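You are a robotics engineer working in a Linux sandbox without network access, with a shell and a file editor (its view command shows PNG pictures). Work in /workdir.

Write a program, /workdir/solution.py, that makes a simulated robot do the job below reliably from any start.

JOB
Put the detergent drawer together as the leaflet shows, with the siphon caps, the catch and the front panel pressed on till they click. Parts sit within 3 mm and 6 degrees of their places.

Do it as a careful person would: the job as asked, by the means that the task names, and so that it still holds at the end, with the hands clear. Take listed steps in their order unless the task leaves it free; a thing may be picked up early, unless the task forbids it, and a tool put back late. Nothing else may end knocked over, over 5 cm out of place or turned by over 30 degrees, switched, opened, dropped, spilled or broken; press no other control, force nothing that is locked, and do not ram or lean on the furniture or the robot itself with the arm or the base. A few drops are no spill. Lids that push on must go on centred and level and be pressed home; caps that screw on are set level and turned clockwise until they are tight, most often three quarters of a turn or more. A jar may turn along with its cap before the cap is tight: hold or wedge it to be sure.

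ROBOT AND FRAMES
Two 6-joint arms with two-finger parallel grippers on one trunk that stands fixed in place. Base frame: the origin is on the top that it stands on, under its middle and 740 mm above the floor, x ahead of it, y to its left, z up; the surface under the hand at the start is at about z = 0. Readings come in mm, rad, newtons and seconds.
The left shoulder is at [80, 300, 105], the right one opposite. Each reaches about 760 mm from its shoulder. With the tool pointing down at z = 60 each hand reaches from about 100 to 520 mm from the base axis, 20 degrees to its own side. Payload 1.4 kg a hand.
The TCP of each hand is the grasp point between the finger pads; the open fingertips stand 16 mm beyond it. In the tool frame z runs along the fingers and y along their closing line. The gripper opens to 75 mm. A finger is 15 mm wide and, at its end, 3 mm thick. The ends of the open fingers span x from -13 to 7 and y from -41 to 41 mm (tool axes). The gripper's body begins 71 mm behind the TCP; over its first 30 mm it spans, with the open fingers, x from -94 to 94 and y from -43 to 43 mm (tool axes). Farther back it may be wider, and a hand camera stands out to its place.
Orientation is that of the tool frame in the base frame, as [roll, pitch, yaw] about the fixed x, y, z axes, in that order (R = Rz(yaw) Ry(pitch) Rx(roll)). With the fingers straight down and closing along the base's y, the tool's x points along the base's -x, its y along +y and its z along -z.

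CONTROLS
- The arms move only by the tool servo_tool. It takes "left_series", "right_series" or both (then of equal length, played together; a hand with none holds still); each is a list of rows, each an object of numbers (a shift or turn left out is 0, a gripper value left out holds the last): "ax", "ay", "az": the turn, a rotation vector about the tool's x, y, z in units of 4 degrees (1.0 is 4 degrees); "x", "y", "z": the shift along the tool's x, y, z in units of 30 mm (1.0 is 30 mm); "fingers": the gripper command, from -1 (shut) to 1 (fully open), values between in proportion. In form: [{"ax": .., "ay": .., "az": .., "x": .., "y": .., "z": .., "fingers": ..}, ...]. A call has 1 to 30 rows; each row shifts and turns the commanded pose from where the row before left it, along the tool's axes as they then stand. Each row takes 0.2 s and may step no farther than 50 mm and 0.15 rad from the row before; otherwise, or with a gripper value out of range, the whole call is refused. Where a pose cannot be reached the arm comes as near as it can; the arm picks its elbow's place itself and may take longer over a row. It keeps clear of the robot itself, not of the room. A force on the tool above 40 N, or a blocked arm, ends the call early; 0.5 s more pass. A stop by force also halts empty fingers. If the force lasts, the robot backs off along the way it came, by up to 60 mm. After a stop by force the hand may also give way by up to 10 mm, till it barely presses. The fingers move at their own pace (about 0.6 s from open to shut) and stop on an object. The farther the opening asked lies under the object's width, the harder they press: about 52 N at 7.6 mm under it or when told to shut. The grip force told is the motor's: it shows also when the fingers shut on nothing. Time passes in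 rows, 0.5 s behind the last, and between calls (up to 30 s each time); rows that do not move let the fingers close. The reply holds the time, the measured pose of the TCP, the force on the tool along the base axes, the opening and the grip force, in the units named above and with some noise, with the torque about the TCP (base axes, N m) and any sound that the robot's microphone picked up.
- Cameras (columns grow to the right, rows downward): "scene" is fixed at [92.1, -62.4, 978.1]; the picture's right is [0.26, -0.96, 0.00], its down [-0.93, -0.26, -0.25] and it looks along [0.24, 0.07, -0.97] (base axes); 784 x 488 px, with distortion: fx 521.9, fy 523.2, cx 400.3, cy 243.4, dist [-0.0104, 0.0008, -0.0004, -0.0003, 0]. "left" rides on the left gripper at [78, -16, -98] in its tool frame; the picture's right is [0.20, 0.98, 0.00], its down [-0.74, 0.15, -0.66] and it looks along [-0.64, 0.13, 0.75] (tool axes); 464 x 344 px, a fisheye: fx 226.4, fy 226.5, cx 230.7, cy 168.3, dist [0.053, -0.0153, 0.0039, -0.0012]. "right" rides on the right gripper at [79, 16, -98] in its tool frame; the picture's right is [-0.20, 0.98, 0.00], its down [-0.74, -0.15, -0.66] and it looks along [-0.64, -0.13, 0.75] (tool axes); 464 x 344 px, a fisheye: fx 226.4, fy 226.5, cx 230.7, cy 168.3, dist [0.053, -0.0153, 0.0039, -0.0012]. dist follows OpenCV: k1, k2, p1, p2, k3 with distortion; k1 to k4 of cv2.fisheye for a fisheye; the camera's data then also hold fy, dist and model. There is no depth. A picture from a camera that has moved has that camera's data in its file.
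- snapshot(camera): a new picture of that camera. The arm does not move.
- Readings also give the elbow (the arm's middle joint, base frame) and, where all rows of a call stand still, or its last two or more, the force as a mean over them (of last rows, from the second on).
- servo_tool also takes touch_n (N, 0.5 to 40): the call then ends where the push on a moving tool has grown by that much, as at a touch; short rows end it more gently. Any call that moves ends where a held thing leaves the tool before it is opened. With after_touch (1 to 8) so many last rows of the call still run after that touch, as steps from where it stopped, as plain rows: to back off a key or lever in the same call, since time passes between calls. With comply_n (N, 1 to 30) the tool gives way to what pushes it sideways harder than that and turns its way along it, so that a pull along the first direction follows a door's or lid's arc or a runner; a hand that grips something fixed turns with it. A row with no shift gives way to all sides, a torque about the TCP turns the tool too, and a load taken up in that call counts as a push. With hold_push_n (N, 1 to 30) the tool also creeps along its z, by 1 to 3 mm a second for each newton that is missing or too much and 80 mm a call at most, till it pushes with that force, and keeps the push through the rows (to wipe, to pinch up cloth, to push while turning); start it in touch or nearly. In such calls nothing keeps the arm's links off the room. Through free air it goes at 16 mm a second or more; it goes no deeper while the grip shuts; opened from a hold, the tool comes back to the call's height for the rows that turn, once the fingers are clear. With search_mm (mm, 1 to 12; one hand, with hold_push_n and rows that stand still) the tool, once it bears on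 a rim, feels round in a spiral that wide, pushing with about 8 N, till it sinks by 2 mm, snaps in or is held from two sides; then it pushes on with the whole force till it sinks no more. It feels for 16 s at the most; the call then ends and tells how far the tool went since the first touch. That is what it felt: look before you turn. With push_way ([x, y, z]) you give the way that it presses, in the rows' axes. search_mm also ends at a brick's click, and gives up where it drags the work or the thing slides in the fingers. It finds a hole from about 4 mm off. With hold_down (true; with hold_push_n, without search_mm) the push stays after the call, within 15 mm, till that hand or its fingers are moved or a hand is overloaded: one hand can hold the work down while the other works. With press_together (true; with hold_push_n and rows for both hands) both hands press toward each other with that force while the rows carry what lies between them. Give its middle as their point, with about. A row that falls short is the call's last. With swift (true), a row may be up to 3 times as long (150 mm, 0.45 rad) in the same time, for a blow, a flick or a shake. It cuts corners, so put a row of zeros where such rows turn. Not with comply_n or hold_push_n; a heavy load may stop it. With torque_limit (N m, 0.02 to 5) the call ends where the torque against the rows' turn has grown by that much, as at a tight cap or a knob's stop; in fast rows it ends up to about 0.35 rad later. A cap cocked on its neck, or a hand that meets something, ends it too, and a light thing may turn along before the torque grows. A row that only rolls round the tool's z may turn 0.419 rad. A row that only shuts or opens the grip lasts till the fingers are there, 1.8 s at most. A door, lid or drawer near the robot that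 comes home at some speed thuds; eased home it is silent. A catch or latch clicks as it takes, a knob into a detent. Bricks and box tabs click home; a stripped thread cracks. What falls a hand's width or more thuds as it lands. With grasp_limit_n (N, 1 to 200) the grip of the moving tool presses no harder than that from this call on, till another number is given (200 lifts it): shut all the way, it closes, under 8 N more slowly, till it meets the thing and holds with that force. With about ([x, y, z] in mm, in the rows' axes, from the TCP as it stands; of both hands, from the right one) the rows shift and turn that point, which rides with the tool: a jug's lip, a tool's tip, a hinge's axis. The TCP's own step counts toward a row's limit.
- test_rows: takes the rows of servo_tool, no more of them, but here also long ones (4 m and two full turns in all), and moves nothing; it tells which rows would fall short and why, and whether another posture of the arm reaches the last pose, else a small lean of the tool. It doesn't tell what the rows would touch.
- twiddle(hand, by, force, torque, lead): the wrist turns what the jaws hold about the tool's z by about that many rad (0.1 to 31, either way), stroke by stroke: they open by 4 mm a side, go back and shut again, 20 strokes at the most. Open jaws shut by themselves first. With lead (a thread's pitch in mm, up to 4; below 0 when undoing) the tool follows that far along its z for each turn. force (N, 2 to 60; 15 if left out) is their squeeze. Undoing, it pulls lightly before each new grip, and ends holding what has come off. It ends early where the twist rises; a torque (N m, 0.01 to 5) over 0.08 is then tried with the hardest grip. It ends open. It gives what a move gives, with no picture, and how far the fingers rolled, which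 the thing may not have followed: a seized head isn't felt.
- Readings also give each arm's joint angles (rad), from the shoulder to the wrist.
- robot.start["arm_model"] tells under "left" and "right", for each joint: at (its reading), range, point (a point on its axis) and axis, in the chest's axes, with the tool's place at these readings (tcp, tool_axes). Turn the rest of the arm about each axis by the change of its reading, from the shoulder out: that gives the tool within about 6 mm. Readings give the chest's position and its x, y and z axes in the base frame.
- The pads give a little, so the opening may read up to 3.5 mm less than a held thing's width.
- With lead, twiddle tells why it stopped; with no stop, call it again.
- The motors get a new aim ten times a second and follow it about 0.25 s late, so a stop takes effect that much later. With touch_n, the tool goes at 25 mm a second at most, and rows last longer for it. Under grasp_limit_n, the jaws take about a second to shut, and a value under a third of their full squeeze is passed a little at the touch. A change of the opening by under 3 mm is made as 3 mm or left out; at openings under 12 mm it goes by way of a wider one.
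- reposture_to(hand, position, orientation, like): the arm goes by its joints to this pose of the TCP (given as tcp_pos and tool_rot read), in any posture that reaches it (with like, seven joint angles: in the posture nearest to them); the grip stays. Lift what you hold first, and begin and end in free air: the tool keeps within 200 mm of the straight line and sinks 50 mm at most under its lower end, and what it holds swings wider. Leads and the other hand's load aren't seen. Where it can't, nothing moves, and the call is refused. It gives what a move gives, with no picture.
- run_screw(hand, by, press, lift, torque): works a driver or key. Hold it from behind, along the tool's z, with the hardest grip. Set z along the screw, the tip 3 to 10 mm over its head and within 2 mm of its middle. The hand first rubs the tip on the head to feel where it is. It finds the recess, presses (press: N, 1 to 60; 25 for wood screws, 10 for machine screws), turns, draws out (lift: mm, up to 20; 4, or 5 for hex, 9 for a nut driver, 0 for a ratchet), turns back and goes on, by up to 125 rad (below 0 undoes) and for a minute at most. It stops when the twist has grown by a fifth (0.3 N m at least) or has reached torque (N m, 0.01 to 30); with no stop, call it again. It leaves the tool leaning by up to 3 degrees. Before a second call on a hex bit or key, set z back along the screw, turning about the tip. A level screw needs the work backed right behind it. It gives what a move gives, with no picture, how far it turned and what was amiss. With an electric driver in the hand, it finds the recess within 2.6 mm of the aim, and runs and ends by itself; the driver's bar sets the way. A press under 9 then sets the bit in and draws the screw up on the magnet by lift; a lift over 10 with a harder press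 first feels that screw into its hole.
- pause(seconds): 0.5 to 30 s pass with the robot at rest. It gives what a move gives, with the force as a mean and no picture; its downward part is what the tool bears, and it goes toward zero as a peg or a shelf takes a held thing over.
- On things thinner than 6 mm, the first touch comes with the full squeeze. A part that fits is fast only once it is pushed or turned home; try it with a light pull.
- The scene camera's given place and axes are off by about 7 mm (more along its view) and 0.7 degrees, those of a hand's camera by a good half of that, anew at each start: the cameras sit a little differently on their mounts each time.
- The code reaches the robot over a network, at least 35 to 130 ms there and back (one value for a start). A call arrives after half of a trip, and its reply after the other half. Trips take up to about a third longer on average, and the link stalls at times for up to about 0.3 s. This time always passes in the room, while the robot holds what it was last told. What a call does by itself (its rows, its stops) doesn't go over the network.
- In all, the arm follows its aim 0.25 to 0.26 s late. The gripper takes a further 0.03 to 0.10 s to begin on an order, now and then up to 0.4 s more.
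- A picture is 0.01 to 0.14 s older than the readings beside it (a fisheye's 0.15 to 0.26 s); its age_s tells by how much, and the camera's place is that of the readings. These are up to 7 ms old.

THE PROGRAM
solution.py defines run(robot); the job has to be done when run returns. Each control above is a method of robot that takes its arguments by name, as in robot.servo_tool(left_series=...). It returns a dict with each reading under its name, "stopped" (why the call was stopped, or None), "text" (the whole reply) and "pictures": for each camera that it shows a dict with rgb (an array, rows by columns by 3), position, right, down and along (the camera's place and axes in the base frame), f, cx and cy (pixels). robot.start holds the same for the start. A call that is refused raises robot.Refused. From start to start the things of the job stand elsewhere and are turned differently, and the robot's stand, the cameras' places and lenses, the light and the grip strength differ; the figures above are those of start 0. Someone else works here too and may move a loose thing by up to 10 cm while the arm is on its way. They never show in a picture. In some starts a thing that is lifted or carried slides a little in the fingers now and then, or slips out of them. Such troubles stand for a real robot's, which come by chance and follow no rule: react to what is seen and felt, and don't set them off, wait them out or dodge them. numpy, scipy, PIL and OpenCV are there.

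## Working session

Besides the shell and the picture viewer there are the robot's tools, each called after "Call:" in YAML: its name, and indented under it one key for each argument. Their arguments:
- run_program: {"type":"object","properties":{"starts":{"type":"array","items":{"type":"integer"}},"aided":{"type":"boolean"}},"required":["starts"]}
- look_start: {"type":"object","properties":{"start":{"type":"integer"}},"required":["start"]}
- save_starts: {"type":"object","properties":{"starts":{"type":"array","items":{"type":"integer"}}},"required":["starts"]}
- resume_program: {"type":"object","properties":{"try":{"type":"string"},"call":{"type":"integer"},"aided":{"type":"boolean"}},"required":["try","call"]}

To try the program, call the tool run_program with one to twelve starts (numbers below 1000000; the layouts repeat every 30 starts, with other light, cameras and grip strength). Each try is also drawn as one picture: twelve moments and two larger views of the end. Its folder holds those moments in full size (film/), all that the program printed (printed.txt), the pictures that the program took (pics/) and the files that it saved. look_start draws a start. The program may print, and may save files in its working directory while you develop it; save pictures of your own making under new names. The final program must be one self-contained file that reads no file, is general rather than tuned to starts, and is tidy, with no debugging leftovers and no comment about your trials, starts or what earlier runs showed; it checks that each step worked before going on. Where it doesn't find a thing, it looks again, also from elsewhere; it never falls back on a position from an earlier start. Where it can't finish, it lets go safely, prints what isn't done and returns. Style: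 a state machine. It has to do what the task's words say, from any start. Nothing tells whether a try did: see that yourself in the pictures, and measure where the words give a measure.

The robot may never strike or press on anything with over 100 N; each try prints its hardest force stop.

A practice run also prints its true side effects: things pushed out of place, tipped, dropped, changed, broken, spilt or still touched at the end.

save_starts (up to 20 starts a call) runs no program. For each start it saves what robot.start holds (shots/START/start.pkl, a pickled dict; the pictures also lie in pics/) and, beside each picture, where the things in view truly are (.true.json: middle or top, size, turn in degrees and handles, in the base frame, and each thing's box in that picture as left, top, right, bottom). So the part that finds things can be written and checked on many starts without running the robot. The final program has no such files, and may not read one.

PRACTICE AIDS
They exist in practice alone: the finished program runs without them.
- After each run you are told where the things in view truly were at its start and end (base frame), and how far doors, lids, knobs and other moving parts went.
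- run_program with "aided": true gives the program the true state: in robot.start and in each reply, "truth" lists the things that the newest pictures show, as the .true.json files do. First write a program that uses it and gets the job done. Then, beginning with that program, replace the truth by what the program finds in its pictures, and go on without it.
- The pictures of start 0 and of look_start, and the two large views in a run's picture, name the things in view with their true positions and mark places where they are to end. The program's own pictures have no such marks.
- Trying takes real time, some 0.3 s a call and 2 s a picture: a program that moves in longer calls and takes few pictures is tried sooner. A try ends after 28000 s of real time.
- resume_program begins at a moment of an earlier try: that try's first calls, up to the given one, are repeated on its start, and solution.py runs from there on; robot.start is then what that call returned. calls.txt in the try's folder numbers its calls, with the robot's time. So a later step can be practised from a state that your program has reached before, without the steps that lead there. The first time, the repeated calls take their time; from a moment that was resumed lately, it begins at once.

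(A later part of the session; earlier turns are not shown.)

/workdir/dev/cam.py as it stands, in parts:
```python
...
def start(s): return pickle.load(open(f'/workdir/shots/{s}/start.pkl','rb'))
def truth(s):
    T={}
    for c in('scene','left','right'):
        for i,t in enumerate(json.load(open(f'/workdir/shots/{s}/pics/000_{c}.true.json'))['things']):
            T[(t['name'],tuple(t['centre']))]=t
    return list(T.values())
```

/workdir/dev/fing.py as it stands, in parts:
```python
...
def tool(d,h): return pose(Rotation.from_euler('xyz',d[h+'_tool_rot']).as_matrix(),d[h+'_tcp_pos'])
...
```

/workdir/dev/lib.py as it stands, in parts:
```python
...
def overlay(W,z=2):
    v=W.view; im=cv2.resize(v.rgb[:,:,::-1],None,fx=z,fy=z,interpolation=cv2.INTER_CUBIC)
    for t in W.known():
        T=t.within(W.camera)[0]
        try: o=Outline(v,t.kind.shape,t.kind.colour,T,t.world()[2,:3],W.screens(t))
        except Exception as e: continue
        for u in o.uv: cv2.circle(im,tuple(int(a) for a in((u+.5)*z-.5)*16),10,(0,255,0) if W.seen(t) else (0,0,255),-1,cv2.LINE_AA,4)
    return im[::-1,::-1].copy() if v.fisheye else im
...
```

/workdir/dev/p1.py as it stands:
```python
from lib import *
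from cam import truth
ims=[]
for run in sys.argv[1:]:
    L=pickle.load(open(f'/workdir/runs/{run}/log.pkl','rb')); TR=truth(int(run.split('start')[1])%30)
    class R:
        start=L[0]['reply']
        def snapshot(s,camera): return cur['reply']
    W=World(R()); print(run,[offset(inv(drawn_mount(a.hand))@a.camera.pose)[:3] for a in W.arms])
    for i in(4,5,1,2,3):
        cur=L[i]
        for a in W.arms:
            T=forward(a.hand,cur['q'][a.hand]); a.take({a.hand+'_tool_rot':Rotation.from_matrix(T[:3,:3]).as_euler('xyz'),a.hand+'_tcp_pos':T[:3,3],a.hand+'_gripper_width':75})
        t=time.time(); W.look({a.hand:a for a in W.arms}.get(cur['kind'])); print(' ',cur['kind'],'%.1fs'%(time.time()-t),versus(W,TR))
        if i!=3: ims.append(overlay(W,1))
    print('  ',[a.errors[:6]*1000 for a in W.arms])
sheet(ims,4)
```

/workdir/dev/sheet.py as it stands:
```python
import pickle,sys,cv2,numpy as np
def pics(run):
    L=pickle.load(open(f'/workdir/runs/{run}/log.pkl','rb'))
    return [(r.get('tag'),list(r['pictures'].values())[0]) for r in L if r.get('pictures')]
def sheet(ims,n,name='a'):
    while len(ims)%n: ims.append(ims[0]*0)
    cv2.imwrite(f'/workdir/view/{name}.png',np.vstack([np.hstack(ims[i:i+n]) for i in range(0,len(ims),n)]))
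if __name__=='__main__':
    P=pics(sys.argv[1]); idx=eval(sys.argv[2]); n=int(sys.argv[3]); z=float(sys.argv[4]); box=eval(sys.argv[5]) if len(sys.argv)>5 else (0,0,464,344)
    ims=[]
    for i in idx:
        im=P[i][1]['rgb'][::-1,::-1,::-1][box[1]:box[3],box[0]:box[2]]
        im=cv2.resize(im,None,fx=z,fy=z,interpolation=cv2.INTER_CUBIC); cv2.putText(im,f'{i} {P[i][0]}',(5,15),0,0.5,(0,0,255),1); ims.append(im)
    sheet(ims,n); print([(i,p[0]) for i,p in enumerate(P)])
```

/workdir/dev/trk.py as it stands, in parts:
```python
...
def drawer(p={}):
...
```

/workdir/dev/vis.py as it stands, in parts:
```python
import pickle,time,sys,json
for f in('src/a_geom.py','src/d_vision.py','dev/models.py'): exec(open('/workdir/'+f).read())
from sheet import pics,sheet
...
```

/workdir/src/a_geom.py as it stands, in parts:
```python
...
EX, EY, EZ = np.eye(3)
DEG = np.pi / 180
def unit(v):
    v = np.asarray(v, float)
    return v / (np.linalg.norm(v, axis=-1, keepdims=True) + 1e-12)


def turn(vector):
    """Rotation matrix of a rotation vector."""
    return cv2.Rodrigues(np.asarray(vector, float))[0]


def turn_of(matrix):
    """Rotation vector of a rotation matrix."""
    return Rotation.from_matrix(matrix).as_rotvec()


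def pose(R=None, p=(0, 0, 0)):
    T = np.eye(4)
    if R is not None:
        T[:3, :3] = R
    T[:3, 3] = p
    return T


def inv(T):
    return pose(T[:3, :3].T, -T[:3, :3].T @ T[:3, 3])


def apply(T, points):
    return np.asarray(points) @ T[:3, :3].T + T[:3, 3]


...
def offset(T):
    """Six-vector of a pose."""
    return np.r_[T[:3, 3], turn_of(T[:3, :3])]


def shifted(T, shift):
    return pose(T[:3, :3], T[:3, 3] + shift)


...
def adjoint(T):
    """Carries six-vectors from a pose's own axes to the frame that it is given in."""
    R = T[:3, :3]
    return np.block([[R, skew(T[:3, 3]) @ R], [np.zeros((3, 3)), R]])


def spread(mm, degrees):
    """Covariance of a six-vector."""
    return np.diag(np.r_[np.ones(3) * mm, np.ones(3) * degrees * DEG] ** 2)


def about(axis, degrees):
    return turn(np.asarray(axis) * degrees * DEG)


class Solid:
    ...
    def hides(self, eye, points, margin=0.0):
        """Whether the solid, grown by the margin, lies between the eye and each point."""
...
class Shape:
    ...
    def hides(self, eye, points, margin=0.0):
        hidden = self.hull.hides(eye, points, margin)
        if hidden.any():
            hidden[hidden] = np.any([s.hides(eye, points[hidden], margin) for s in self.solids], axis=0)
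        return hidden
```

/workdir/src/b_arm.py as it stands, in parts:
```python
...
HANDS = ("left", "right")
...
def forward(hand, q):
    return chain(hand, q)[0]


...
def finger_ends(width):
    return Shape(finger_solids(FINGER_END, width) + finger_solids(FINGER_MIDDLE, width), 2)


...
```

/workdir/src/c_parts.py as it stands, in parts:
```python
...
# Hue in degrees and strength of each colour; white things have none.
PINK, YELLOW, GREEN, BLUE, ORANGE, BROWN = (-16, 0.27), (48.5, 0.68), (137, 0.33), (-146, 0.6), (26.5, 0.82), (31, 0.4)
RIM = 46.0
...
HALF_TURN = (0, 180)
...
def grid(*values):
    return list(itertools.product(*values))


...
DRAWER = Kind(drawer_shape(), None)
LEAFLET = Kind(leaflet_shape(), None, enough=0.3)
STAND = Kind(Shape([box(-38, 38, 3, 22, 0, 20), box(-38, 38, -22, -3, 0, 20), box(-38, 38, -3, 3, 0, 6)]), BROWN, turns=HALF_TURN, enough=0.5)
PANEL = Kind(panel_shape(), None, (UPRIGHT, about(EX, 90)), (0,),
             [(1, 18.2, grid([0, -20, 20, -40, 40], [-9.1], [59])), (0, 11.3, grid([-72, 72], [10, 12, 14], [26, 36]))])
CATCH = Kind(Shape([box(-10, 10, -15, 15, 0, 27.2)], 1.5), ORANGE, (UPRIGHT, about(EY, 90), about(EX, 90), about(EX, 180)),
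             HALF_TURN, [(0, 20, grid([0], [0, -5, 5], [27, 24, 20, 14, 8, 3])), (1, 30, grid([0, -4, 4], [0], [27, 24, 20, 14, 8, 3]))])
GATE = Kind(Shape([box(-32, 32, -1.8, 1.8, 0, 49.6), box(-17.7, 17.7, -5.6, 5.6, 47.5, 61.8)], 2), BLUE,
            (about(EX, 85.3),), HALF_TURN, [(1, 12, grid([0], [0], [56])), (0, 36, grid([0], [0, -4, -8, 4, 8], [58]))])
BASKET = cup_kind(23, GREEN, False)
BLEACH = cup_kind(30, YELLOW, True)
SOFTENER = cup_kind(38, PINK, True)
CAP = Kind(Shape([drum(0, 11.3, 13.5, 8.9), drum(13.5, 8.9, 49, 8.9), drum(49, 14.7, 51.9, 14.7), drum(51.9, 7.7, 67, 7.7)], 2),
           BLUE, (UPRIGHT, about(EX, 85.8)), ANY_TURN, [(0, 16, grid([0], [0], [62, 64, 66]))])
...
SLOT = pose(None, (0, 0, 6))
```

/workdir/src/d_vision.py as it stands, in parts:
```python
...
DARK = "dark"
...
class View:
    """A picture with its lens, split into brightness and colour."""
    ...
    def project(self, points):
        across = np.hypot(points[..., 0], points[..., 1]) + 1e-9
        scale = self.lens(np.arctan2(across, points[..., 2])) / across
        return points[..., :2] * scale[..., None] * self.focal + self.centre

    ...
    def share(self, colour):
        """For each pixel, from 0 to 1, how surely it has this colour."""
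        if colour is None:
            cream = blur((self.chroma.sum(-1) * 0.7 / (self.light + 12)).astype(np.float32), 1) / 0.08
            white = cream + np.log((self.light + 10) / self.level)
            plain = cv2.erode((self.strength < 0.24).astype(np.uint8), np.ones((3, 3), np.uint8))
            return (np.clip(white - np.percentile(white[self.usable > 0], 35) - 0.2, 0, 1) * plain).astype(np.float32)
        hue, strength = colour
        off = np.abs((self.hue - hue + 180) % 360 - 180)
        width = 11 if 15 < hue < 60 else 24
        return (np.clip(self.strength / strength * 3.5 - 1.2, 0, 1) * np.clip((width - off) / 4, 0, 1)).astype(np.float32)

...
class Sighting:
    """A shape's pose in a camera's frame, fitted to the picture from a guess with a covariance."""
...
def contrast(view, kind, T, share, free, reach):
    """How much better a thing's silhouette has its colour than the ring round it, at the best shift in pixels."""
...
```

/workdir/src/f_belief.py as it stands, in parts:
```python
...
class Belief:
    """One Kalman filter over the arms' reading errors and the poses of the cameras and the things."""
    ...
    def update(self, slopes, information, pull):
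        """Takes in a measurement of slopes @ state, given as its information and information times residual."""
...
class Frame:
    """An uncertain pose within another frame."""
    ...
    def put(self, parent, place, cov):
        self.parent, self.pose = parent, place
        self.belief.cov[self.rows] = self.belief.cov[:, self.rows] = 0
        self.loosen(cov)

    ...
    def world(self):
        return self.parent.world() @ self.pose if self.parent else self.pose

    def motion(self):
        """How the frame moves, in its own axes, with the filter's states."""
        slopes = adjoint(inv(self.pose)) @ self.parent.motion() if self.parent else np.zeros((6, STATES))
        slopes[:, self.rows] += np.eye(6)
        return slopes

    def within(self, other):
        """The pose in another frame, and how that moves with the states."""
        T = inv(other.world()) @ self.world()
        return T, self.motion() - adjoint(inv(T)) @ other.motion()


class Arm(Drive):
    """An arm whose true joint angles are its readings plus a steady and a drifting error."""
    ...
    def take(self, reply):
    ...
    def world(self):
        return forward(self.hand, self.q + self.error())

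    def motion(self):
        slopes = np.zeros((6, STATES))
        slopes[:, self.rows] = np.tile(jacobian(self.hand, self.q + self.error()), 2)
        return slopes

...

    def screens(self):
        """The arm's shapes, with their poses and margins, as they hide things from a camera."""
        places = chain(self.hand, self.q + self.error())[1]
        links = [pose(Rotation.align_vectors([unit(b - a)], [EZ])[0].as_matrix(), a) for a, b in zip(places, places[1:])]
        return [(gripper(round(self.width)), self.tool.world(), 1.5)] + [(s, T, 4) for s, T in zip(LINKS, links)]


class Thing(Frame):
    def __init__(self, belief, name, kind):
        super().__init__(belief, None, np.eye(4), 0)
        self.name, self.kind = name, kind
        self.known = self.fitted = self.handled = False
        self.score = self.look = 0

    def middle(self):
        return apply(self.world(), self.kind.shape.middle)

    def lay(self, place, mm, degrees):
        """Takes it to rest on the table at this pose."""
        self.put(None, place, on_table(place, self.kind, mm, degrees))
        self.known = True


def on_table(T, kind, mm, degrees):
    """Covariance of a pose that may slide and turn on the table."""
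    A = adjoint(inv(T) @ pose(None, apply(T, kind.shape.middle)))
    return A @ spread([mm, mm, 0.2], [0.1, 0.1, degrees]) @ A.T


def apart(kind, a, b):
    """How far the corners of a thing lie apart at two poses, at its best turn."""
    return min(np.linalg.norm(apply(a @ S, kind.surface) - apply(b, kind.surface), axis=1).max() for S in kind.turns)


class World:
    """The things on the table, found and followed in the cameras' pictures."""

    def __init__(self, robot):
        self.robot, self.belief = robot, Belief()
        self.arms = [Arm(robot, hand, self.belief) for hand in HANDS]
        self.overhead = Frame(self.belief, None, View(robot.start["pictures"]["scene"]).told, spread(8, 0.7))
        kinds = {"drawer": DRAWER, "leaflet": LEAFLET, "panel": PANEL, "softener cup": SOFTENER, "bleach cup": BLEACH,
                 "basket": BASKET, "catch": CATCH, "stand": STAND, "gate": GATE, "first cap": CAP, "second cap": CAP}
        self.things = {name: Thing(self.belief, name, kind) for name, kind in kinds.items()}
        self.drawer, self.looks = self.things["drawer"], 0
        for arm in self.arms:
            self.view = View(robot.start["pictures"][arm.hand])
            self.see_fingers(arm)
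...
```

View /workdir/view/a.png

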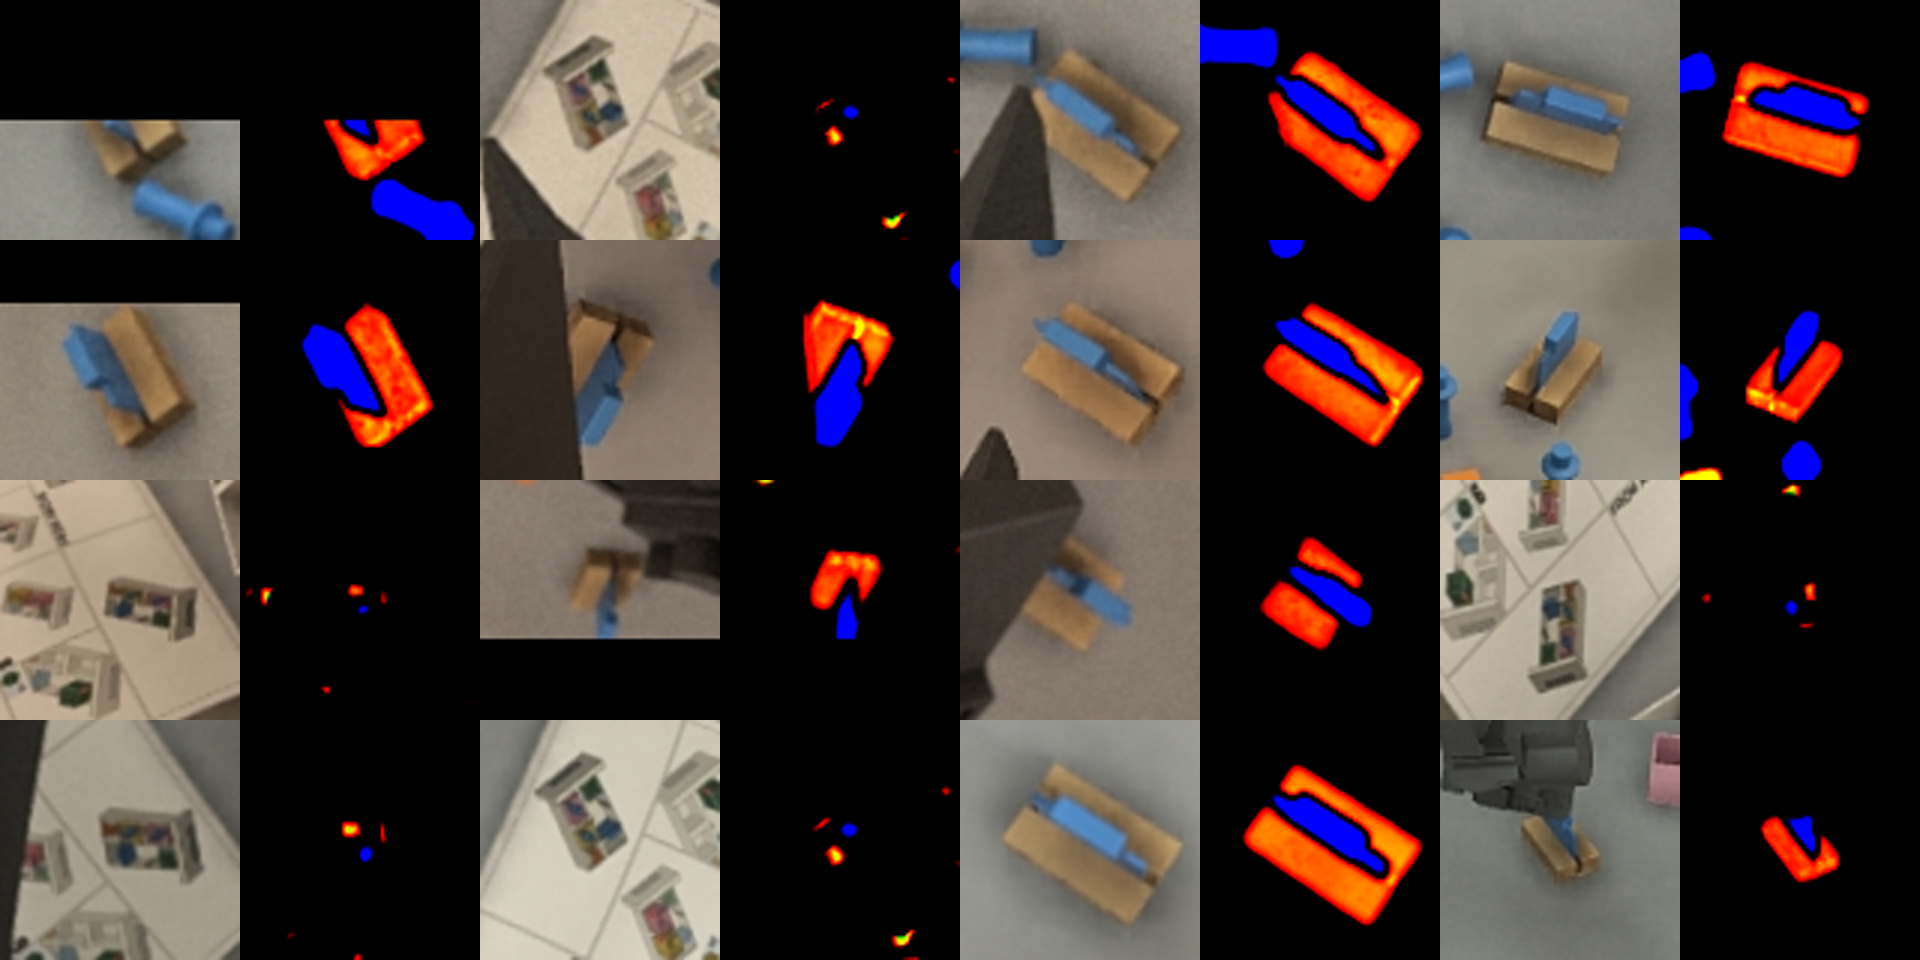

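```bash
cd /workdir; python3 - <<'E'
import re
p='src/d_vision.py'; s=open(p).read()
s=s.replace("""            return (np.clip(white - np.percentile(white[self.usable > 0], 35) - 0.2, 0, 1) * plain).astype(np.float32)""",
"""            white -= np.percentile(white[self.usable > 0], 35)
            return (np.clip(white * 4 - 0.6, 0, 1) * plain).astype(np.float32)""")
open(p,'w').write(s)
p='src/c_parts.py'; s=open(p).read()
s=s.replace("(31, 0.4)","(33.5, 0.38)")
open(p,'w').write(s)
p='src/f_belief.py'; s=open(p).read()
a=s.index("class Thing(Frame):")
s=s[:a]+'''class Thing(Frame):
    """A part, or something else on the table. Its parent is what it stands in or is held by."""

    def __init__(self, belief, name, kind):
        super().__init__(belief, None, np.eye(4), 0)
        self.name, self.kind = name, kind
        self.known = self.fitted = self.handled = False
        self.score = self.look = 0

    def middle(self):
        return apply(self.world(), self.kind.shape.middle)

    def lay(self, place, mm, degrees):
        """Takes it to rest on the table at this pose."""
        self.put(None, place, on_table(place, self.kind, mm, degrees))
        self.known = True

    def rides_on(self, other):
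        return self.parent is other or isinstance(self.parent, Thing) and self.parent.rides_on(other)

    def held(self):
        return self.parent is not None and not isinstance(self.parent, Thing)


def on_table(T, kind, mm, degrees):
    """Covariance of a pose that may slide and turn on the table."""
    A = adjoint(inv(T) @ pose(None, apply(T, kind.shape.middle)))
    return A @ spread([mm, mm, 0.2], [0.1, 0.1, degrees]) @ A.T


def apart(kind, a, b):
    """How far the corners of a thing lie apart at two poses, at its best turn."""
    return min(np.linalg.norm(apply(a @ S, kind.surface) - apply(b, kind.surface), axis=1).max() for S in kind.turns)


def levelled(kind, T, rest):
    """The pose on the table nearest to this one in which a thing rests like that."""
    M = T[:3, :3] @ rest[:3, :3].T
    flat = pose(turn(np.arctan2(M[1, 0] - M[0, 1], M[0, 0] + M[1, 1]) * EZ)) @ rest
    return shifted(flat, (apply(T, kind.shape.middle) - apply(flat, kind.shape.middle)) * [1, 1, 0])


def passing(kind):
    """The share of its edges that a thing has to match."""
    return 0.35 if kind is LEAFLET else 0.5


class World:
    """The things on the table, found and followed in the cameras' pictures."""

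    def __init__(self, robot):
        self.robot, self.belief = robot, Belief()
        self.arms = [Arm(robot, hand, self.belief) for hand in HANDS]
        self.overhead = Frame(self.belief, None, View(robot.start["pictures"]["scene"]).told, spread(8, 0.7))
        kinds = {"drawer": DRAWER, "leaflet": LEAFLET, "panel": PANEL, "softener cup": SOFTENER, "bleach cup": BLEACH,
                 "basket": BASKET, "catch": CATCH, "stand": STAND, "gate": GATE, "first cap": CAP, "second cap": CAP}
        self.things = {name: Thing(self.belief, name, kind) for name, kind in kinds.items()}
        self.drawer, self.stand, self.gate = (self.things[name] for name in ("drawer", "stand", "gate"))
        self.gate.put(self.stand, SLOT, spread([3, 1, 0.3], [3, 0.3, 1]))
        self.looks = 0
        for arm in self.arms:
            self.view = View(robot.start["pictures"][arm.hand])
            self.see_fingers(arm)

    def known(self, but=None):
        return [t for t in self.things.values() if t.known and t is not but]

    def look(self, arm=None, only=None):
        """Takes a picture and brings the belief up to date, on all things or only on the drawer and these."""
        name = arm.hand if arm else "scene"
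        self.view = View(self.robot.snapshot(camera=name)["pictures"][name])
        self.camera = arm.camera if arm else self.overhead
        self.looks += 1
        things = [t for t in self.things.values() if t is not self.drawer and (only is None or t in only)]
        eye = self.camera.world()[:3, 3]
        order = sorted(things, key=lambda t: np.linalg.norm(t.middle() - eye) / t.kind.shape.radius * (1 + 9 * (t.kind is LEAFLET)))
        if not (self.drawer.known and self.follow(self.drawer)):
            self.seek(self.drawer)
        missed = [t for t in order if t.known and not self.follow(t)]
        for thing in things:
            lost = not thing.known or thing in missed and not self.follow(thing)
            if lost and not thing.fitted and not thing.held() and self.steady():
                self.seek(thing)

    def seen(self, thing):
        return thing.known and thing.look == self.looks

    def steady(self):
        """Whether the camera's pose beside the drawer is known well."""
        slopes = self.camera.within(self.drawer)[1][3:]
        return self.drawer.known and np.trace(slopes @ self.belief.cov @ slopes.T) < (2.5 * DEG) ** 2

    def screens(self, thing, place):
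        """All that may hide a thing at this pose: shapes, their poses and margins."""
        shapes = [s for arm in self.arms for s in arm.screens(0.3 if thing.parent is arm.tool else 1.5)]
        for other in self.things.values():
            if other.rides_on(thing):
                shapes.append((other.kind.shape, place @ inv(thing.world()) @ other.world(), 0.3))
            elif other.known and other is not thing:
                shapes.append((other.kind.shape, other.world(), 0.3 if thing.rides_on(other) else 0.8))
        return shapes

    def sight(self, thing, T, cov):
        camera = self.camera.world()
        up = (camera @ T)[2, :3] if thing.kind is not LEAFLET else unit([0, -0.88, 0.47])
        screens = [(shape, inv(camera) @ place, margin) for shape, place, margin in self.screens(thing, camera @ T)]
        return Sighting(self.view, thing.kind.shape, thing.kind.colour, T, cov, up, screens)

    def fuse(self, sighting, frame, camera, shape):
        """Takes a sighting into the filter, allowing for errors that all its edges share."""
        T, slopes = frame.within(camera)
        mm = 0.001 * np.linalg.norm(apply(T, shape.middle))
        A = adjoint(pose(None, shape.middle))
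        damping = np.linalg.inv(np.eye(6) + sighting.information @ A @ spread(mm, mm / shape.radius / DEG) @ A.T)
        pull = sighting.pull + sighting.information @ offset(inv(T) @ sighting.pose)
        self.belief.update(slopes, damping @ sighting.information, damping @ pull)

    def see_fingers(self, arm):
        T, slopes = arm.tool.within(arm.camera)
        shape = finger_ends(75)
        sighting = Sighting(self.view, shape, DARK, T, slopes @ self.belief.cov @ slopes.T + spread(0.3, 0.01), -EZ)
        if sighting.score > 0.4:
            self.fuse(sighting, arm.tool, arm.camera, shape)

    def follow(self, thing):
        """Fits a thing near where it is thought to be; false if the picture should show it there but doesn't."""
        T, slopes = thing.within(self.camera)
        shape = thing.kind.shape
        distance = np.linalg.norm(apply(T, shape.middle))
        if self.seen(thing) or shape.radius / distance * self.view.focal[0] < 7:
            return True
        cov = slopes @ self.belief.cov @ slopes.T
        if thing is not self.drawer and not thing.held() and not self.steady():
            return True
        sighting = self.sight(thing, T, cov * 1.5 + spread(0.2, 0.2))
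        if sighting.length < 40 or sighting.seen < 0.2:
            return True
        thing.score = sighting.score
        if sighting.score > passing(thing.kind):
            self.fuse(sighting, thing, self.camera, shape)
            thing.look = self.looks
        return self.seen(thing) or sighting.seen < 0.4

    def uncovered(self, thing):
        """The pixels in which a thing may be sought: not the robot's, the leaflet's, or those of its like."""
        view, camera = self.view, self.camera.world()
        uv = np.stack(np.meshgrid(*[np.arange(1.5, n, 4) for n in view.light.shape[::-1]]), -1)
        rays = view.rays(uv).reshape(-1, 3) @ camera[:3, :3].T
        ends = camera[:3, 3] + rays * (camera[2, 3] / np.maximum(-rays[:, 2], 0.05))[:, None]
        free = np.ones(len(ends), bool)
        covers = [s for arm in self.arms for s in arm.screens(3)]
        covers += [(t.kind.shape.hull, t.world(), 8 if t.kind is LEAFLET else 3) for t in self.known(thing)
                   if (t.kind.colour == thing.kind.colour or t.kind is LEAFLET) and not t.rides_on(thing)]
        for shape, T, margin in covers:
            free &= ~shape.hides(apply(inv(T), camera[:3, 3]), apply(inv(T), ends), margin)
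        free = cv2.resize(free.reshape(uv.shape[:2]).astype(np.float32), view.light.shape[::-1]) > 0.5
        if thing.kind.colour in (BROWN, None):
            free &= cv2.dilate(view.share(BLUE), np.ones((3, 3), np.uint8)) < 0.5
        return (free * view.usable).astype(np.float32)

    def ground(self, uv, height):
        """Where the rays through pixels meet a level."""
        camera = self.camera.world()
        rays = self.view.rays(uv) @ camera[:3, :3].T
        return camera[:3, 3] + rays * ((camera[2, 3] - height) / np.maximum(-rays[..., 2], 0.05))[..., None]

    def seeds(self, kind, share):
        """Places on the table where the picture has much of a colour."""
        if kind is LEAFLET:
            return np.array(grid(range(420, 680, 50), range(-420, 321, 50), [0]), float)
        rows, columns = np.nonzero(cv2.erode((share > 0.5).astype(np.uint8), np.ones((3, 3), np.uint8)))
        places = self.ground(np.c_[columns, rows], kind.shape.middle[2]) * [1, 1, 0]
        front, side = (560, 560) if kind is DRAWER else (680, 760)
        places = places[(places[:, 0] > -20) & (places[:, 0] < front) & (np.abs(places[:, 1]) < side)]
        seeds = []
        while len(places) > 8 and len(seeds) < 12:
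            near = np.linalg.norm(places[::len(places) // 100 + 1, None, :2] - places[:, :2], axis=2) < kind.shape.radius * 0.8
            seeds.append(places[near[near.sum(1).argmax()]].mean(0))
            places = places[np.linalg.norm(places - seeds[-1], axis=1) > kind.shape.radius * 0.8]
        return np.array(seeds)

    def guesses(self, thing, share, free):
        """Poses on the table at which a thing's silhouette suits the picture, the best first, each with its rest."""
        kind, view, back = thing.kind, self.view, inv(self.camera.world())
        found = []
        rests = kind.rests if thing.handled else kind.rests[:2 if kind in (PANEL, CATCH, CAP) else 1]
        for seed, rest in itertools.product(self.seeds(kind, share * free), rests):
            upright = abs(rest[2, 2]) > 0.9
            period = 15 if kind is CAP and upright else 180 if upright and len(kind.turns) > 1 else 360
            for yaw in (-97, -90, -83) if kind is LEAFLET else range(0, period, 15):
                T = pose(about(EZ, yaw), seed) @ rest
                middle = apply(T, kind.shape.middle)
                local = apply(back, middle)
                size = kind.shape.radius / np.linalg.norm(local) * view.focal[0]
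                if 7 < size < 260 and local[2] > 0.3 * np.linalg.norm(local):
                    score, shift = contrast(view, kind, back @ T, share, free, int(min(size * 0.6, 14 if kind is LEAFLET else 40)))
                    if score > 0.3:
                        found.append((score, shifted(T, self.ground(view.project(local) + shift, middle[2]) - middle), rest))
        best = []
        for score, T, rest in sorted(found, key=lambda f: -f[0])[:60]:
            same = (other_rest is rest and apart(kind, T, other) < 0.6 * kind.shape.radius for _, other, other_rest in best)
            if len(best) < 8 and (not best or score > 0.7 * best[0][0]) and not any(same):
                best.append((score, T, rest))
        return best

    def seek(self, thing):
        """Looks for a thing anywhere in the picture."""
        kind, camera = thing.kind, self.camera
        if thing.parent is self.stand and not thing.handled:
            thing.known = self.stand.known
            return thing.known and self.follow(thing)
        if kind is CAP and not (self.gate.known or self.gate.handled):
            return
        share, free = self.view.share(kind.colour), self.uncovered(thing)
        results = []
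        for score, T, rest in self.guesses(thing, share, free):
            guess = inv(camera.world()) @ T
            slopes = adjoint(inv(guess)) @ camera.motion()
            loose = on_table(T, kind, 20, 4) if kind is LEAFLET else on_table(T, kind, 2 + 0.05 * kind.shape.radius, 6)
            sighting = self.sight(thing, guess, loose + slopes @ self.belief.cov @ slopes.T * (0.05 if self.steady() else 0.5))
            score = contrast(self.view, kind, sighting.pose, share, free, 0)[0]
            if sighting.score > passing(kind) and sighting.seen > 0.6 * kind.enough and score > (0.3 if kind is DRAWER else 0.55):
                results.append((sighting.score + score, rest, sighting))
                if kind is DRAWER and sighting.score > 0.7:
                    break
        if results:
            _, rest, sighting = max(results, key=lambda r: r[0])
            thing.lay(levelled(kind, camera.world() @ sighting.pose, rest), 60, 20)
            self.fuse(sighting, thing, camera, kind.shape)
            thing.score, thing.look = sighting.score, self.looks
        elif thing.known and kind not in (DRAWER, LEAFLET):
            thing.known = contrast(self.view, kind, thing.within(camera)[0], share, free, 3)[0] > 0.25


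'''
s=s.replace('''    def screens(self):
        """The arm's shapes''','''    def screens(self, margin):
        """The arm's shapes''').replace("self.tool.world(), 1.5)]","self.tool.world(), margin)]")
open(p,'w').write(s)
p='src/c_parts.py'; s=open(p).read()
s=s.replace("BROWN, turns=HALF_TURN, enough=0.5)","BROWN, turns=HALF_TURN, enough=0.55)")
open(p,'w').write(s)
p='dev/lib.py'; s=open(p).read()
s=s.replace("W.screens(t))","[(a,inv(W.camera.world())@b,c) for a,b,c in W.screens(t,t.world())])")
open(p,'w').write(s)
E
cd dev; timeout 400 python3 p1.py 009_start30 009_start37 009_start38 009_start43
```

```text
009_start30 [array([-0.29,  0.51, -4.76]), array([-0.03, -1.67,  0.3 ])]
  left 6.5s drawer:2(0.88*) leaflet:? panel:3(0.71*) softener cup:? bleach cup:8(0.73*) basket:? catch:6(0.55*) gate:6(0.00) first cap:9(0.68*) second cap:?
  right 2.5s drawer:3(0.91*) leaflet:? panel:6(0.71) softener cup:4(0.91*) bleach cup:3(0.76*) basket:? catch:2(0.67*) gate:3(0.00) first cap:1(0.68) second cap:1(0.66*)
  left 2.0s drawer:5(0.75*) leaflet:20(0.94*) panel:5(0.71) softener cup:2(0.73*) bleach cup:7(0.73*) basket:8(0.73*) catch:6(0.77*) gate:3(0.75*) first cap:5(0.56*) second cap:4(0.68*)
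  right 0.4s drawer:8(0.85*) leaflet:14(0.94*) panel:7(0.67*) softener cup:8(0.88*) bleach cup:9(0.84*) basket:7(0.72*) catch:9(0.89*) gate:7(0.56*) first cap:8(0.76*) second cap:9(0.75*)
  scene 0.3s drawer:8(0.93*) leaflet:15(0.79*) panel:7(0.83*) softener cup:7(0.85*) bleach cup:8(0.90*) basket:7(0.83*) catch:8(0.89*) gate:7(0.81*) first cap:8(0.81*) second cap:8(0.74*)
   [array([-26.57,   8.68, -18.98,   1.09, -36.04,  22.33]), array([ -8.07,   5.19, -14.69, -18.84, -23.14, -47.2 ])]
009_start37 [array([ 1.65,  4.08, -5.17]), array([ 1.44,  0.92, -1.64])]
  left 5.6s drawer:10(0.85*) leaflet:? panel:23(0.64*) softener cup:3(0.77*) bleach cup:? basket:? catch:3(0.74*) gate:6(0.71*) first cap:5(0.74*) second cap:2(0.70*)
  right 2.5s drawer:5(0.94*) leaflet:? panel:23(0.64) softener cup:15(0.86*) bleach cup:21(0.87*) basket:? catch:7(0.77*) gate:16(0.74*) first cap:8(0.73*) second cap:13(0.72*)
  left 1.9s drawer:13(0.88*) leaflet:? panel:21(0.67*) softener cup:24(0.75*) bleach cup:27(0.85*) basket:22(0.83*) catch:16(0.65*) gate:20(0.63*) first cap:13(0.62*) second cap:21(0.68*)
  right 2.2s drawer:14(0.84*) leaflet:? panel:20(0.73*) softener cup:22(0.90*) bleach cup:26(0.79*) basket:21(0.80*) catch:15(0.82*) gate:18(0.76*) first cap:12(0.74*) second cap:19(0.77*)
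  scene 1.9s drawer:12(0.89*) leaflet:? panel:18(0.71*) softener cup:20(0.90*) bleach cup:23(0.86*) basket:19(0.80) catch:14(0.82*) gate:17(0.73*) first cap:11(0.70*) second cap:18(0.69*)
   [array([ 49.9 ,  -3.95,  -5.21, -52.99,  34.67,  20.96]), array([-47.72,  12.82, -13.42,  72.67, -13.3 , -29.75])]
009_start38 [array([-0.37,  4.47, -4.28]), array([-3.09,  2.16, -0.72])]
  left 1.5s drawer:? leaflet:? panel:? softener cup:? bleach cup:? basket:? catch:? stand:? gate:? first cap:? second cap:?
  right 1.2s drawer:? leaflet:? panel:? softener cup:? bleach cup:? basket:? catch:? stand:? gate:? first cap:? second cap:?
  left 5.2s drawer:16(0.76*) leaflet:? panel:15(0.73*) softener cup:? bleach cup:15(0.80*) basket:14(0.75*) catch:? gate:20(0.00) first cap:? second cap:?
  right 2.8s drawer:9(0.79*) panel:8(0.65*) softener cup:? bleach cup:8(0.74*) basket:10(0.73*) catch:8(0.67*) gate:9(0.00) first cap:? second cap:?
  scene 0.9s drawer:7(0.92*) panel:6(0.87*) softener cup:1(0.89*) bleach cup:7(0.90*) basket:9(0.83*) catch:6(0.74*) gate:7(0.00) first cap:7(0.65*) second cap:2(0.56*)
   [array([ -2.58,  12.73, -33.59, -12.19,  -6.16, -38.39]), array([ -1.96,  20.86, -18.07,   9.01,  15.34,  -3.94])]
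009_start43 [array([-2.32,  0.32,  4.53]), array([-3.95,  1.  ,  5.66])]
  left 5.8s drawer:4(0.90*) leaflet:? panel:4(0.79*) softener cup:4(0.85*) bleach cup:? basket:5(0.85*) catch:2(0.85*) stand:? gate:? first cap:? second cap:?
  right 2.6s drawer:14(0.89*) leaflet:33(0.66*) panel:10(0.78*) softener cup:16(0.67*) bleach cup:? basket:12(0.85) catch:15(0.82*) stand:? gate:? first cap:? second cap:?
  left 0.8s drawer:13(0.85*) leaflet:32(0.98*) panel:10(0.65*) softener cup:18(0.67) bleach cup:6(0.79*) basket:11(0.79*) catch:15(0.75*) gate:18(0.65*) first cap:17(0.72*) second cap:?
  right 0.4s drawer:9(0.81*) leaflet:29(0.97*) panel:7(0.68*) softener cup:10(0.87*) bleach cup:5(0.74*) basket:9(0.78*) catch:10(0.80*) gate:11(0.83*) first cap:10(0.78*) second cap:?
  scene 0.6s drawer:9(0.48) leaflet:28(0.93*) panel:7(0.50*) softener cup:9(0.82*) bleach cup:5(0.77*) basket:9(0.59*) catch:9(0.80) gate:10(0.83) first cap:9(0.78) second cap:9(0.74*)
   [array([12.83, -2.99,  9.27, 26.68, 19.79,  2.03]), array([ -4.84,  -0.49,   0.35,  44.23,   0.18, -18.24])]
```

View /workdir/view/a.png

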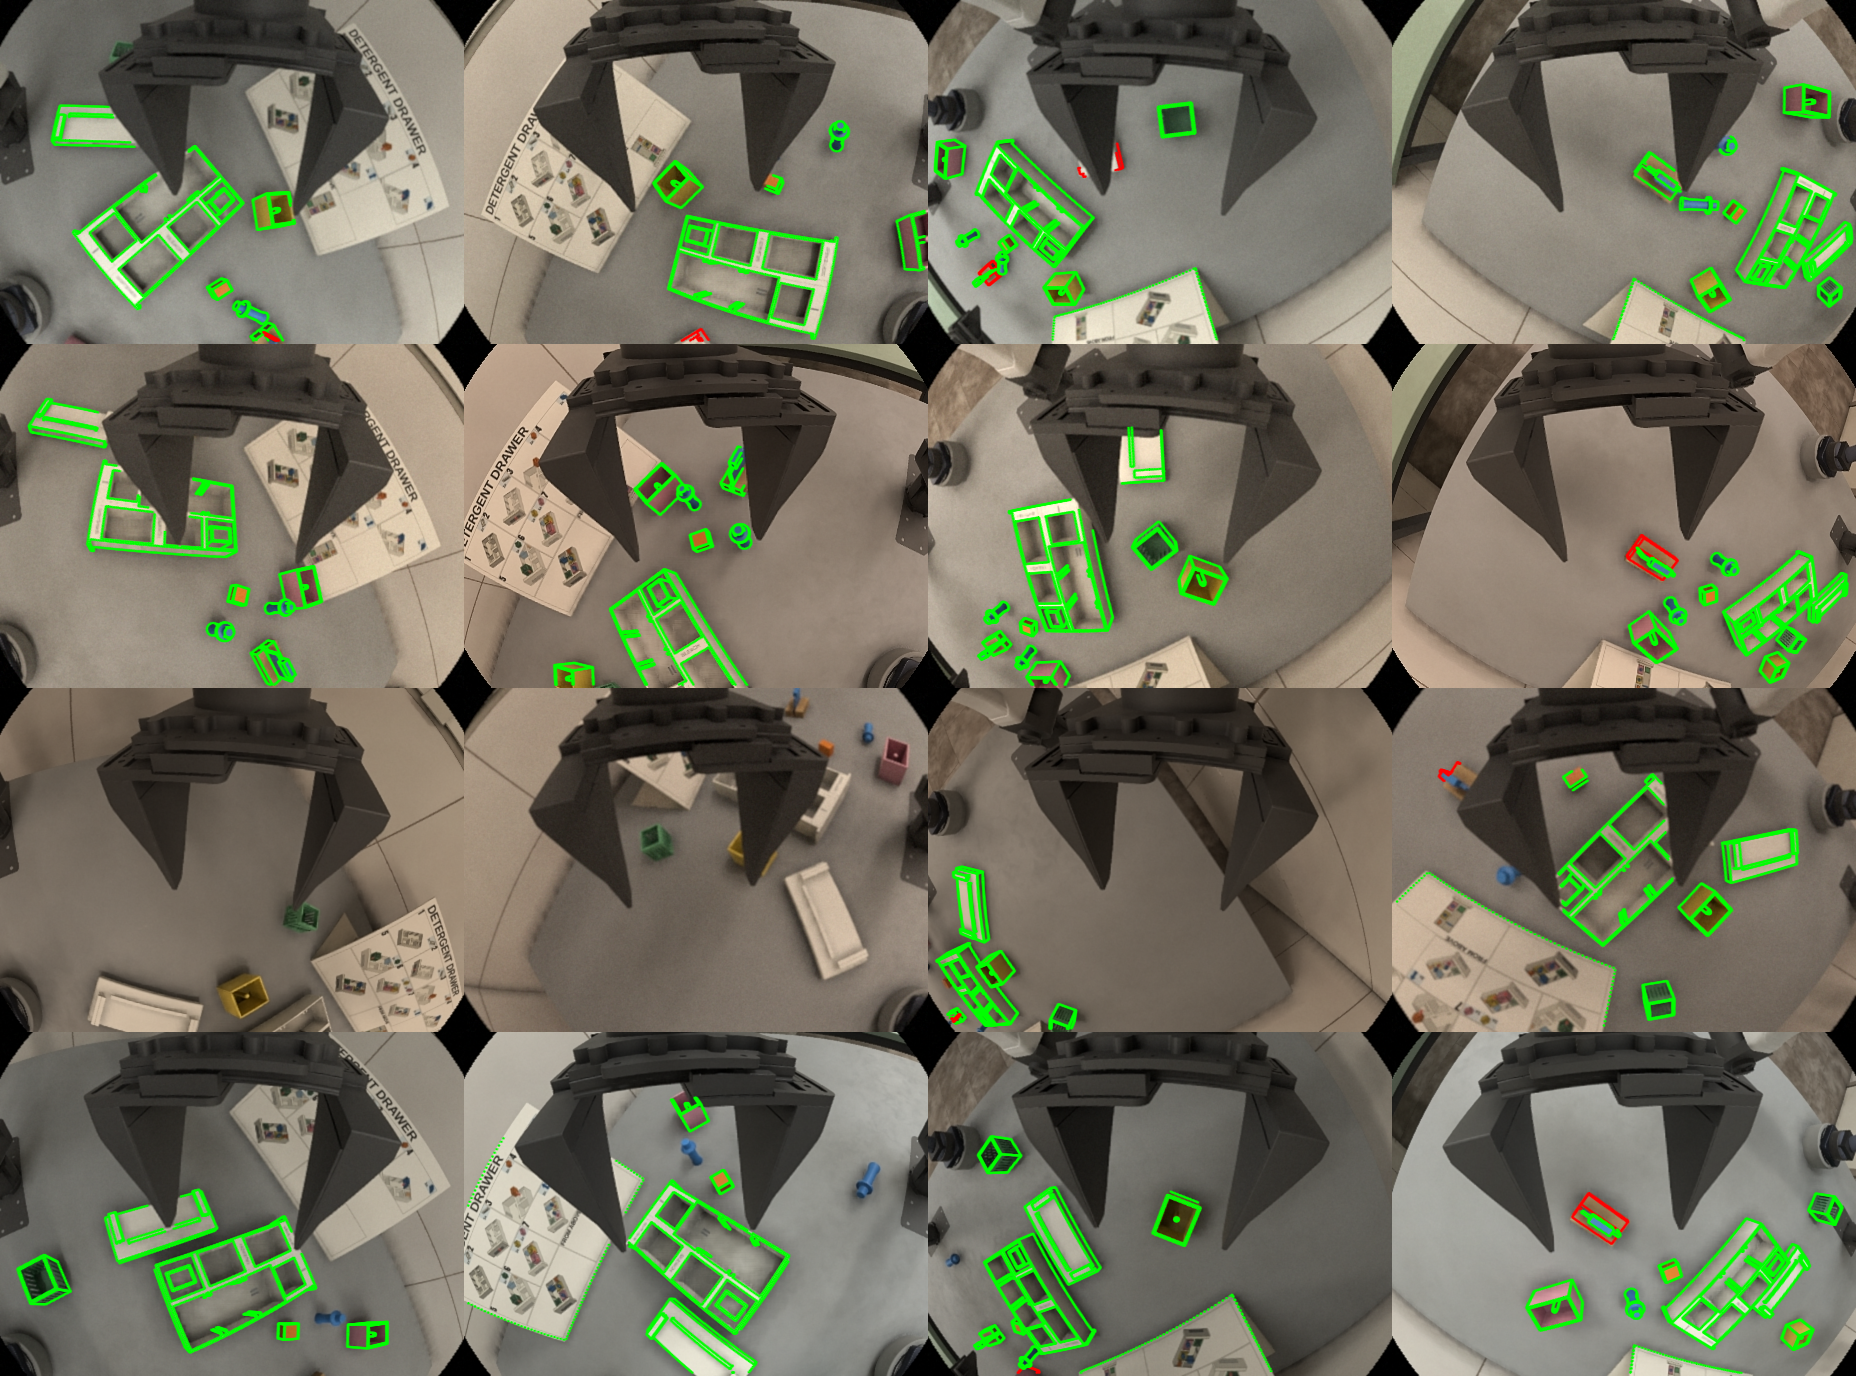

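```bash
cd /workdir/dev; cat > p2.py <<'E'
from lib import *
from cam import truth
ims=[]
for run in sys.argv[1:]:
    L=pickle.load(open(f'/workdir/runs/{run}/log.pkl','rb')); TR=truth(int(run.split('start')[1])%30)
    dr=[x for x in TR if x['name']=='detergent drawer leaflet'][0]
    class R:
        start=L[0]['reply']
        def snapshot(s,camera): return cur['reply']
    W=World(R())
    for i in(4,5,1,2,3):
        cur=L[i]
        for a in W.arms:
            T=forward(a.hand,cur['q'][a.hand]); a.take({a.hand+'_tool_rot':Rotation.from_matrix(T[:3,:3]).as_euler('xyz'),a.hand+'_tcp_pos':T[:3,3],a.hand+'_gripper_width':75})
        W.look({a.hand:a for a in W.arms}.get(cur['kind']),only=[])
        th=W.things['leaflet']; kind=LEAFLET; share,free=W.view.share(None),W.uncovered(th); t0=time.time()
        G=W.guesses(th,share,free); print(run,i,dr['centre'],dr['yaw'],round(time.time()-t0,2))
        for score,T,_ in G:
            guess=inv(W.camera.world())@T; slopes=adjoint(inv(guess))@W.camera.motion()
            s=W.sight(th,guess,on_table(T,kind,20,4)+slopes@W.belief.cov@slopes.T*.05)
            print('   %.2f'%score,T[:2,3],round(turn_of(T[:3,:3])[2]/DEG),'-> %.2f seen %.2f contrast %.2f'%(s.score,s.seen,contrast(W.view,kind,s.pose,share,free,0)[0]),(W.camera.world()@s.pose)[:2,3])
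E
timeout 300 python3 p2.py 009_start30 009_start37 009_start38 009_start43; cat f1.py f2.py
```

```text
009_start30 4 [654.0, 38.0, 133.0] -93.0 1.99
   0.44 [550.11  26.23] -97 -> 0.84 seen 0.72 contrast 0.39 [560.8   34.02]
   0.40 [540.48 219.7 ] -90 -> 0.68 seen 0.41 contrast 0.26 [575.49 200.25]
   0.33 [ 674.58 -505.68] -90 -> 0.03 seen 0.48 contrast 0.31 [ 664.71 -521.68]
009_start30 5 [654.0, 38.0, 133.0] -93.0 2.03
   0.51 [ 539.7  -198.89] -90 -> 0.46 seen 0.36 contrast 0.32 [ 550.82 -180.79]
   0.50 [561.5   45.39] -97 -> 0.81 seen 0.78 contrast 0.49 [565.47  40.09]
009_start30 1 [654.0, 38.0, 133.0] -93.0 1.54
   0.75 [578.59  47.48] -97 -> 0.95 seen 0.46 contrast 0.59 [564.84  35.46]
009_start30 2 [654.0, 38.0, 133.0] -93.0 1.92
   0.71 [564.38 -18.48] -97 -> 0.94 seen 0.40 contrast 0.50 [569.83  44.91]
009_start30 3 [654.0, 38.0, 133.0] -93.0 2.17
   0.61 [563.42  39.18] -90 -> 0.59 seen 0.68 contrast 0.51 [574.02  41.88]
009_start37 4 [689.0, 29.0, 133.0] -89.0 2.04
   0.51 [550.29 182.65] -83 -> 0.72 seen 0.31 contrast 0.38 [607.52 185.67]
   0.48 [603.24  10.75] -90 -> 0.80 seen 0.66 contrast 0.47 [602.2   21.72]
   0.37 [437.63 205.28] -97 -> 0.07 seen 0.32 contrast -0.09 [406.1  141.02]
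009_start37 5 [689.0, 29.0, 133.0] -89.0 2.16
   0.46 [602.32  32.45] -97 -> 0.80 seen 0.70 contrast 0.42 [596.72  13.33]
   0.41 [628.13 201.69] -97 -> 0.29 seen 0.60 contrast 0.34 [609.65 178.05]
009_start37 1 [689.0, 29.0, 133.0] -89.0 1.6
   0.53 [571.04  62.55] -83 -> 0.68 seen 0.35 contrast 0.47 [601.74  34.45]
009_start37 2 [689.0, 29.0, 133.0] -89.0 1.96
   0.53 [557.47 -78.84] -97 -> 0.67 seen 0.37 contrast 0.46 [597.04 -32.51]
009_start37 3 [689.0, 29.0, 133.0] -89.0 1.79
   0.40 [594.28  43.2 ] -97 -> 0.68 seen 1.00 contrast 0.29 [608.31   2.38]
from vis import *
P=pics('005_start17'); DR=m_drawer(); TD=pose(about(EZ,-115),[227,69,0]); cams={}
def cam(i):
    if i not in cams:
        v=nodark(View(P[i][1])); G=inv(v.told)@TD; sg=Sighting(v,DR,None,G,camcov(G,8,3),EZ)
        cams[i]=(v,TD@inv(sg.pose),(3,.8)) if sg.score>.5 and sg.length>500 else (v,v.told,(8,3))
    return cams[i]
def obs(S,col,L):
    O=[]
    for i,T in L:
        v,C,e=cam(i); G=inv(C)@T; up=T[2,:3]; sg=Sighting(v,S,col,G,camcov(G,*e)+spread(1,2),up)
        if sg.score>.25: O.append([v,sg.pose,up])
        else: print('lost',i,sg.score)
    return O
at=lambda x,y,a,z=0: pose(about(EZ,a),[x,y,z])
lying=pose(about(EZ,104)@about(EX,86),[109,-98,14])@pose(None,[0,0,-33.5])
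jobs=dict(
 soft=(m_cup,dict(w=25,l=38,t=2.5,h=56,r=4.5,s0=46,s1=48,r1=3),PINK,[(i,at(217,-124,18)) for i in(11,17,18,20,21,22)],('w',)),
 bleach=(m_cup,dict(w=25,l=30,t=2.5,h=56,r=4.5,s0=46,s1=48,r1=3),YELLOW,[(i,at(453,237,-106)) for i in(36,37,40)],('w',)),
 basket=(m_cup,dict(w=25,l=23,t=2.5,h=56),GREEN,[(i,at(358,301,-81)) for i in(36,37,38,40)],('w',)),
 gate=(m_gate,dict(w=32,t=2,h=50,gw=18,gt=6,g0=46,g1=62),BLUE,[(i,at(298,-260,-90,6)) for i in(12,13,14,15,16)],('w','g1')),
 stand=(m_stand,dict(w=42,l=22,s=3.5,h=22),BROWN,[(i,at(298,-260,-90)) for i in(12,13,14,15,16)],('w',)),
 cap=(m_cap,dict(r0=11,z1=10,r1=9,r2=9,f0=49,f1=53,rf=15,rk=9,h=67),BLUE,[(i,at(333,-146,0)) for i in(9,11,13,14)],('h',)),
 catch=(m_catch,dict(w=10,l=15,h=26.5,h1=28,rw=9,sp=6,rt=1.2),ORANGE,[(i,at(284,-102,-94)) for i in(9,11,13,20)],('l','h1')))
ims=[]
for k in sys.argv[1:]:
    make,par,col,L,fx=jobs[k]; O=obs(make(par),col,L); print(k); par,out=bundle(make,par,O,col,fx); ims+=[draw(o[0],s,size=320) for o,s in zip(O,out)]
sheet(ims,6)
from vis import *
P=pics('006_start25'); DR=m_drawer(); TD=pose(about(EZ,-90),[352,-15,0])
par=dict(w=85,t=20,h=72,c=1.5,rw=62,ry=4.5,r0=46.5,r1=51,a0=68,a1=73.2,a2=79,y0=5,y1=9,z0=0.01,z1=46); S=m_panel(par)
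TP=pose(about(EZ,149)@about(EX,90),[230,155,14.5])@pose(None,[0,5.5,-36]); O=[]
for i in range(15):
    v=nodark(View(P[i][1])); best=None
    for a in(0,180):
        T=pose(None,[230,155,0])@pose(about(EZ,a))@pose(None,[-230,-155,0])@TP; G=inv(v.told)@T; sg=Sighting(v,S,None,G,camcov(G,8,3),T[2,:3])
        if best is None or sg.score>best[0].score: best=(sg,a,T)
    print(i,best[1],round(best[0].score,2))
    if best[0].score>.4 and i not in(7,10,13,14): O.append([v,best[0].pose,best[2][2,:3]])
par,out=bundle(m_panel,par,O,None,('w','z0'),6); sheet([draw(o[0],s,size=480) for o,s in zip(O,out)],4)
ims=[]
for i in range(15,22):
    v=View(P[i][1]); m=v.share(ORANGE)>.5; n,l,st,ce=cv2.connectedComponentsWithStats(m.astype(np.uint8)); k=1+st[1:,4].argmax()
    ims.append(cv2.resize(cv2.getRectSubPix(v.rgb,(70,70),tuple(ce[k])),None,fx=4,fy=4,interpolation=cv2.INTER_CUBIC)[::-1,::-1,::-1])
sheet(ims,7,'b'); a=cv2.imread('../view/b.png'); b=cv2.imread('../view/c.png'); cv2.imwrite('../view/b.png',np.vstack([a[:,:1920],b]))Traceback (most recent call last):
  File "/workdir/dev/p2.py", line 6, in <module>
    dr=[x for x in TR if x['name']=='detergent drawer leaflet'][0]
       ~~~~~~~~~~~~~~~~~~~~~~~~~~~~~~~~~~~~~~~~~~~~~~~~~~~~~~~~^^^
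IndexError: list index out of range
```

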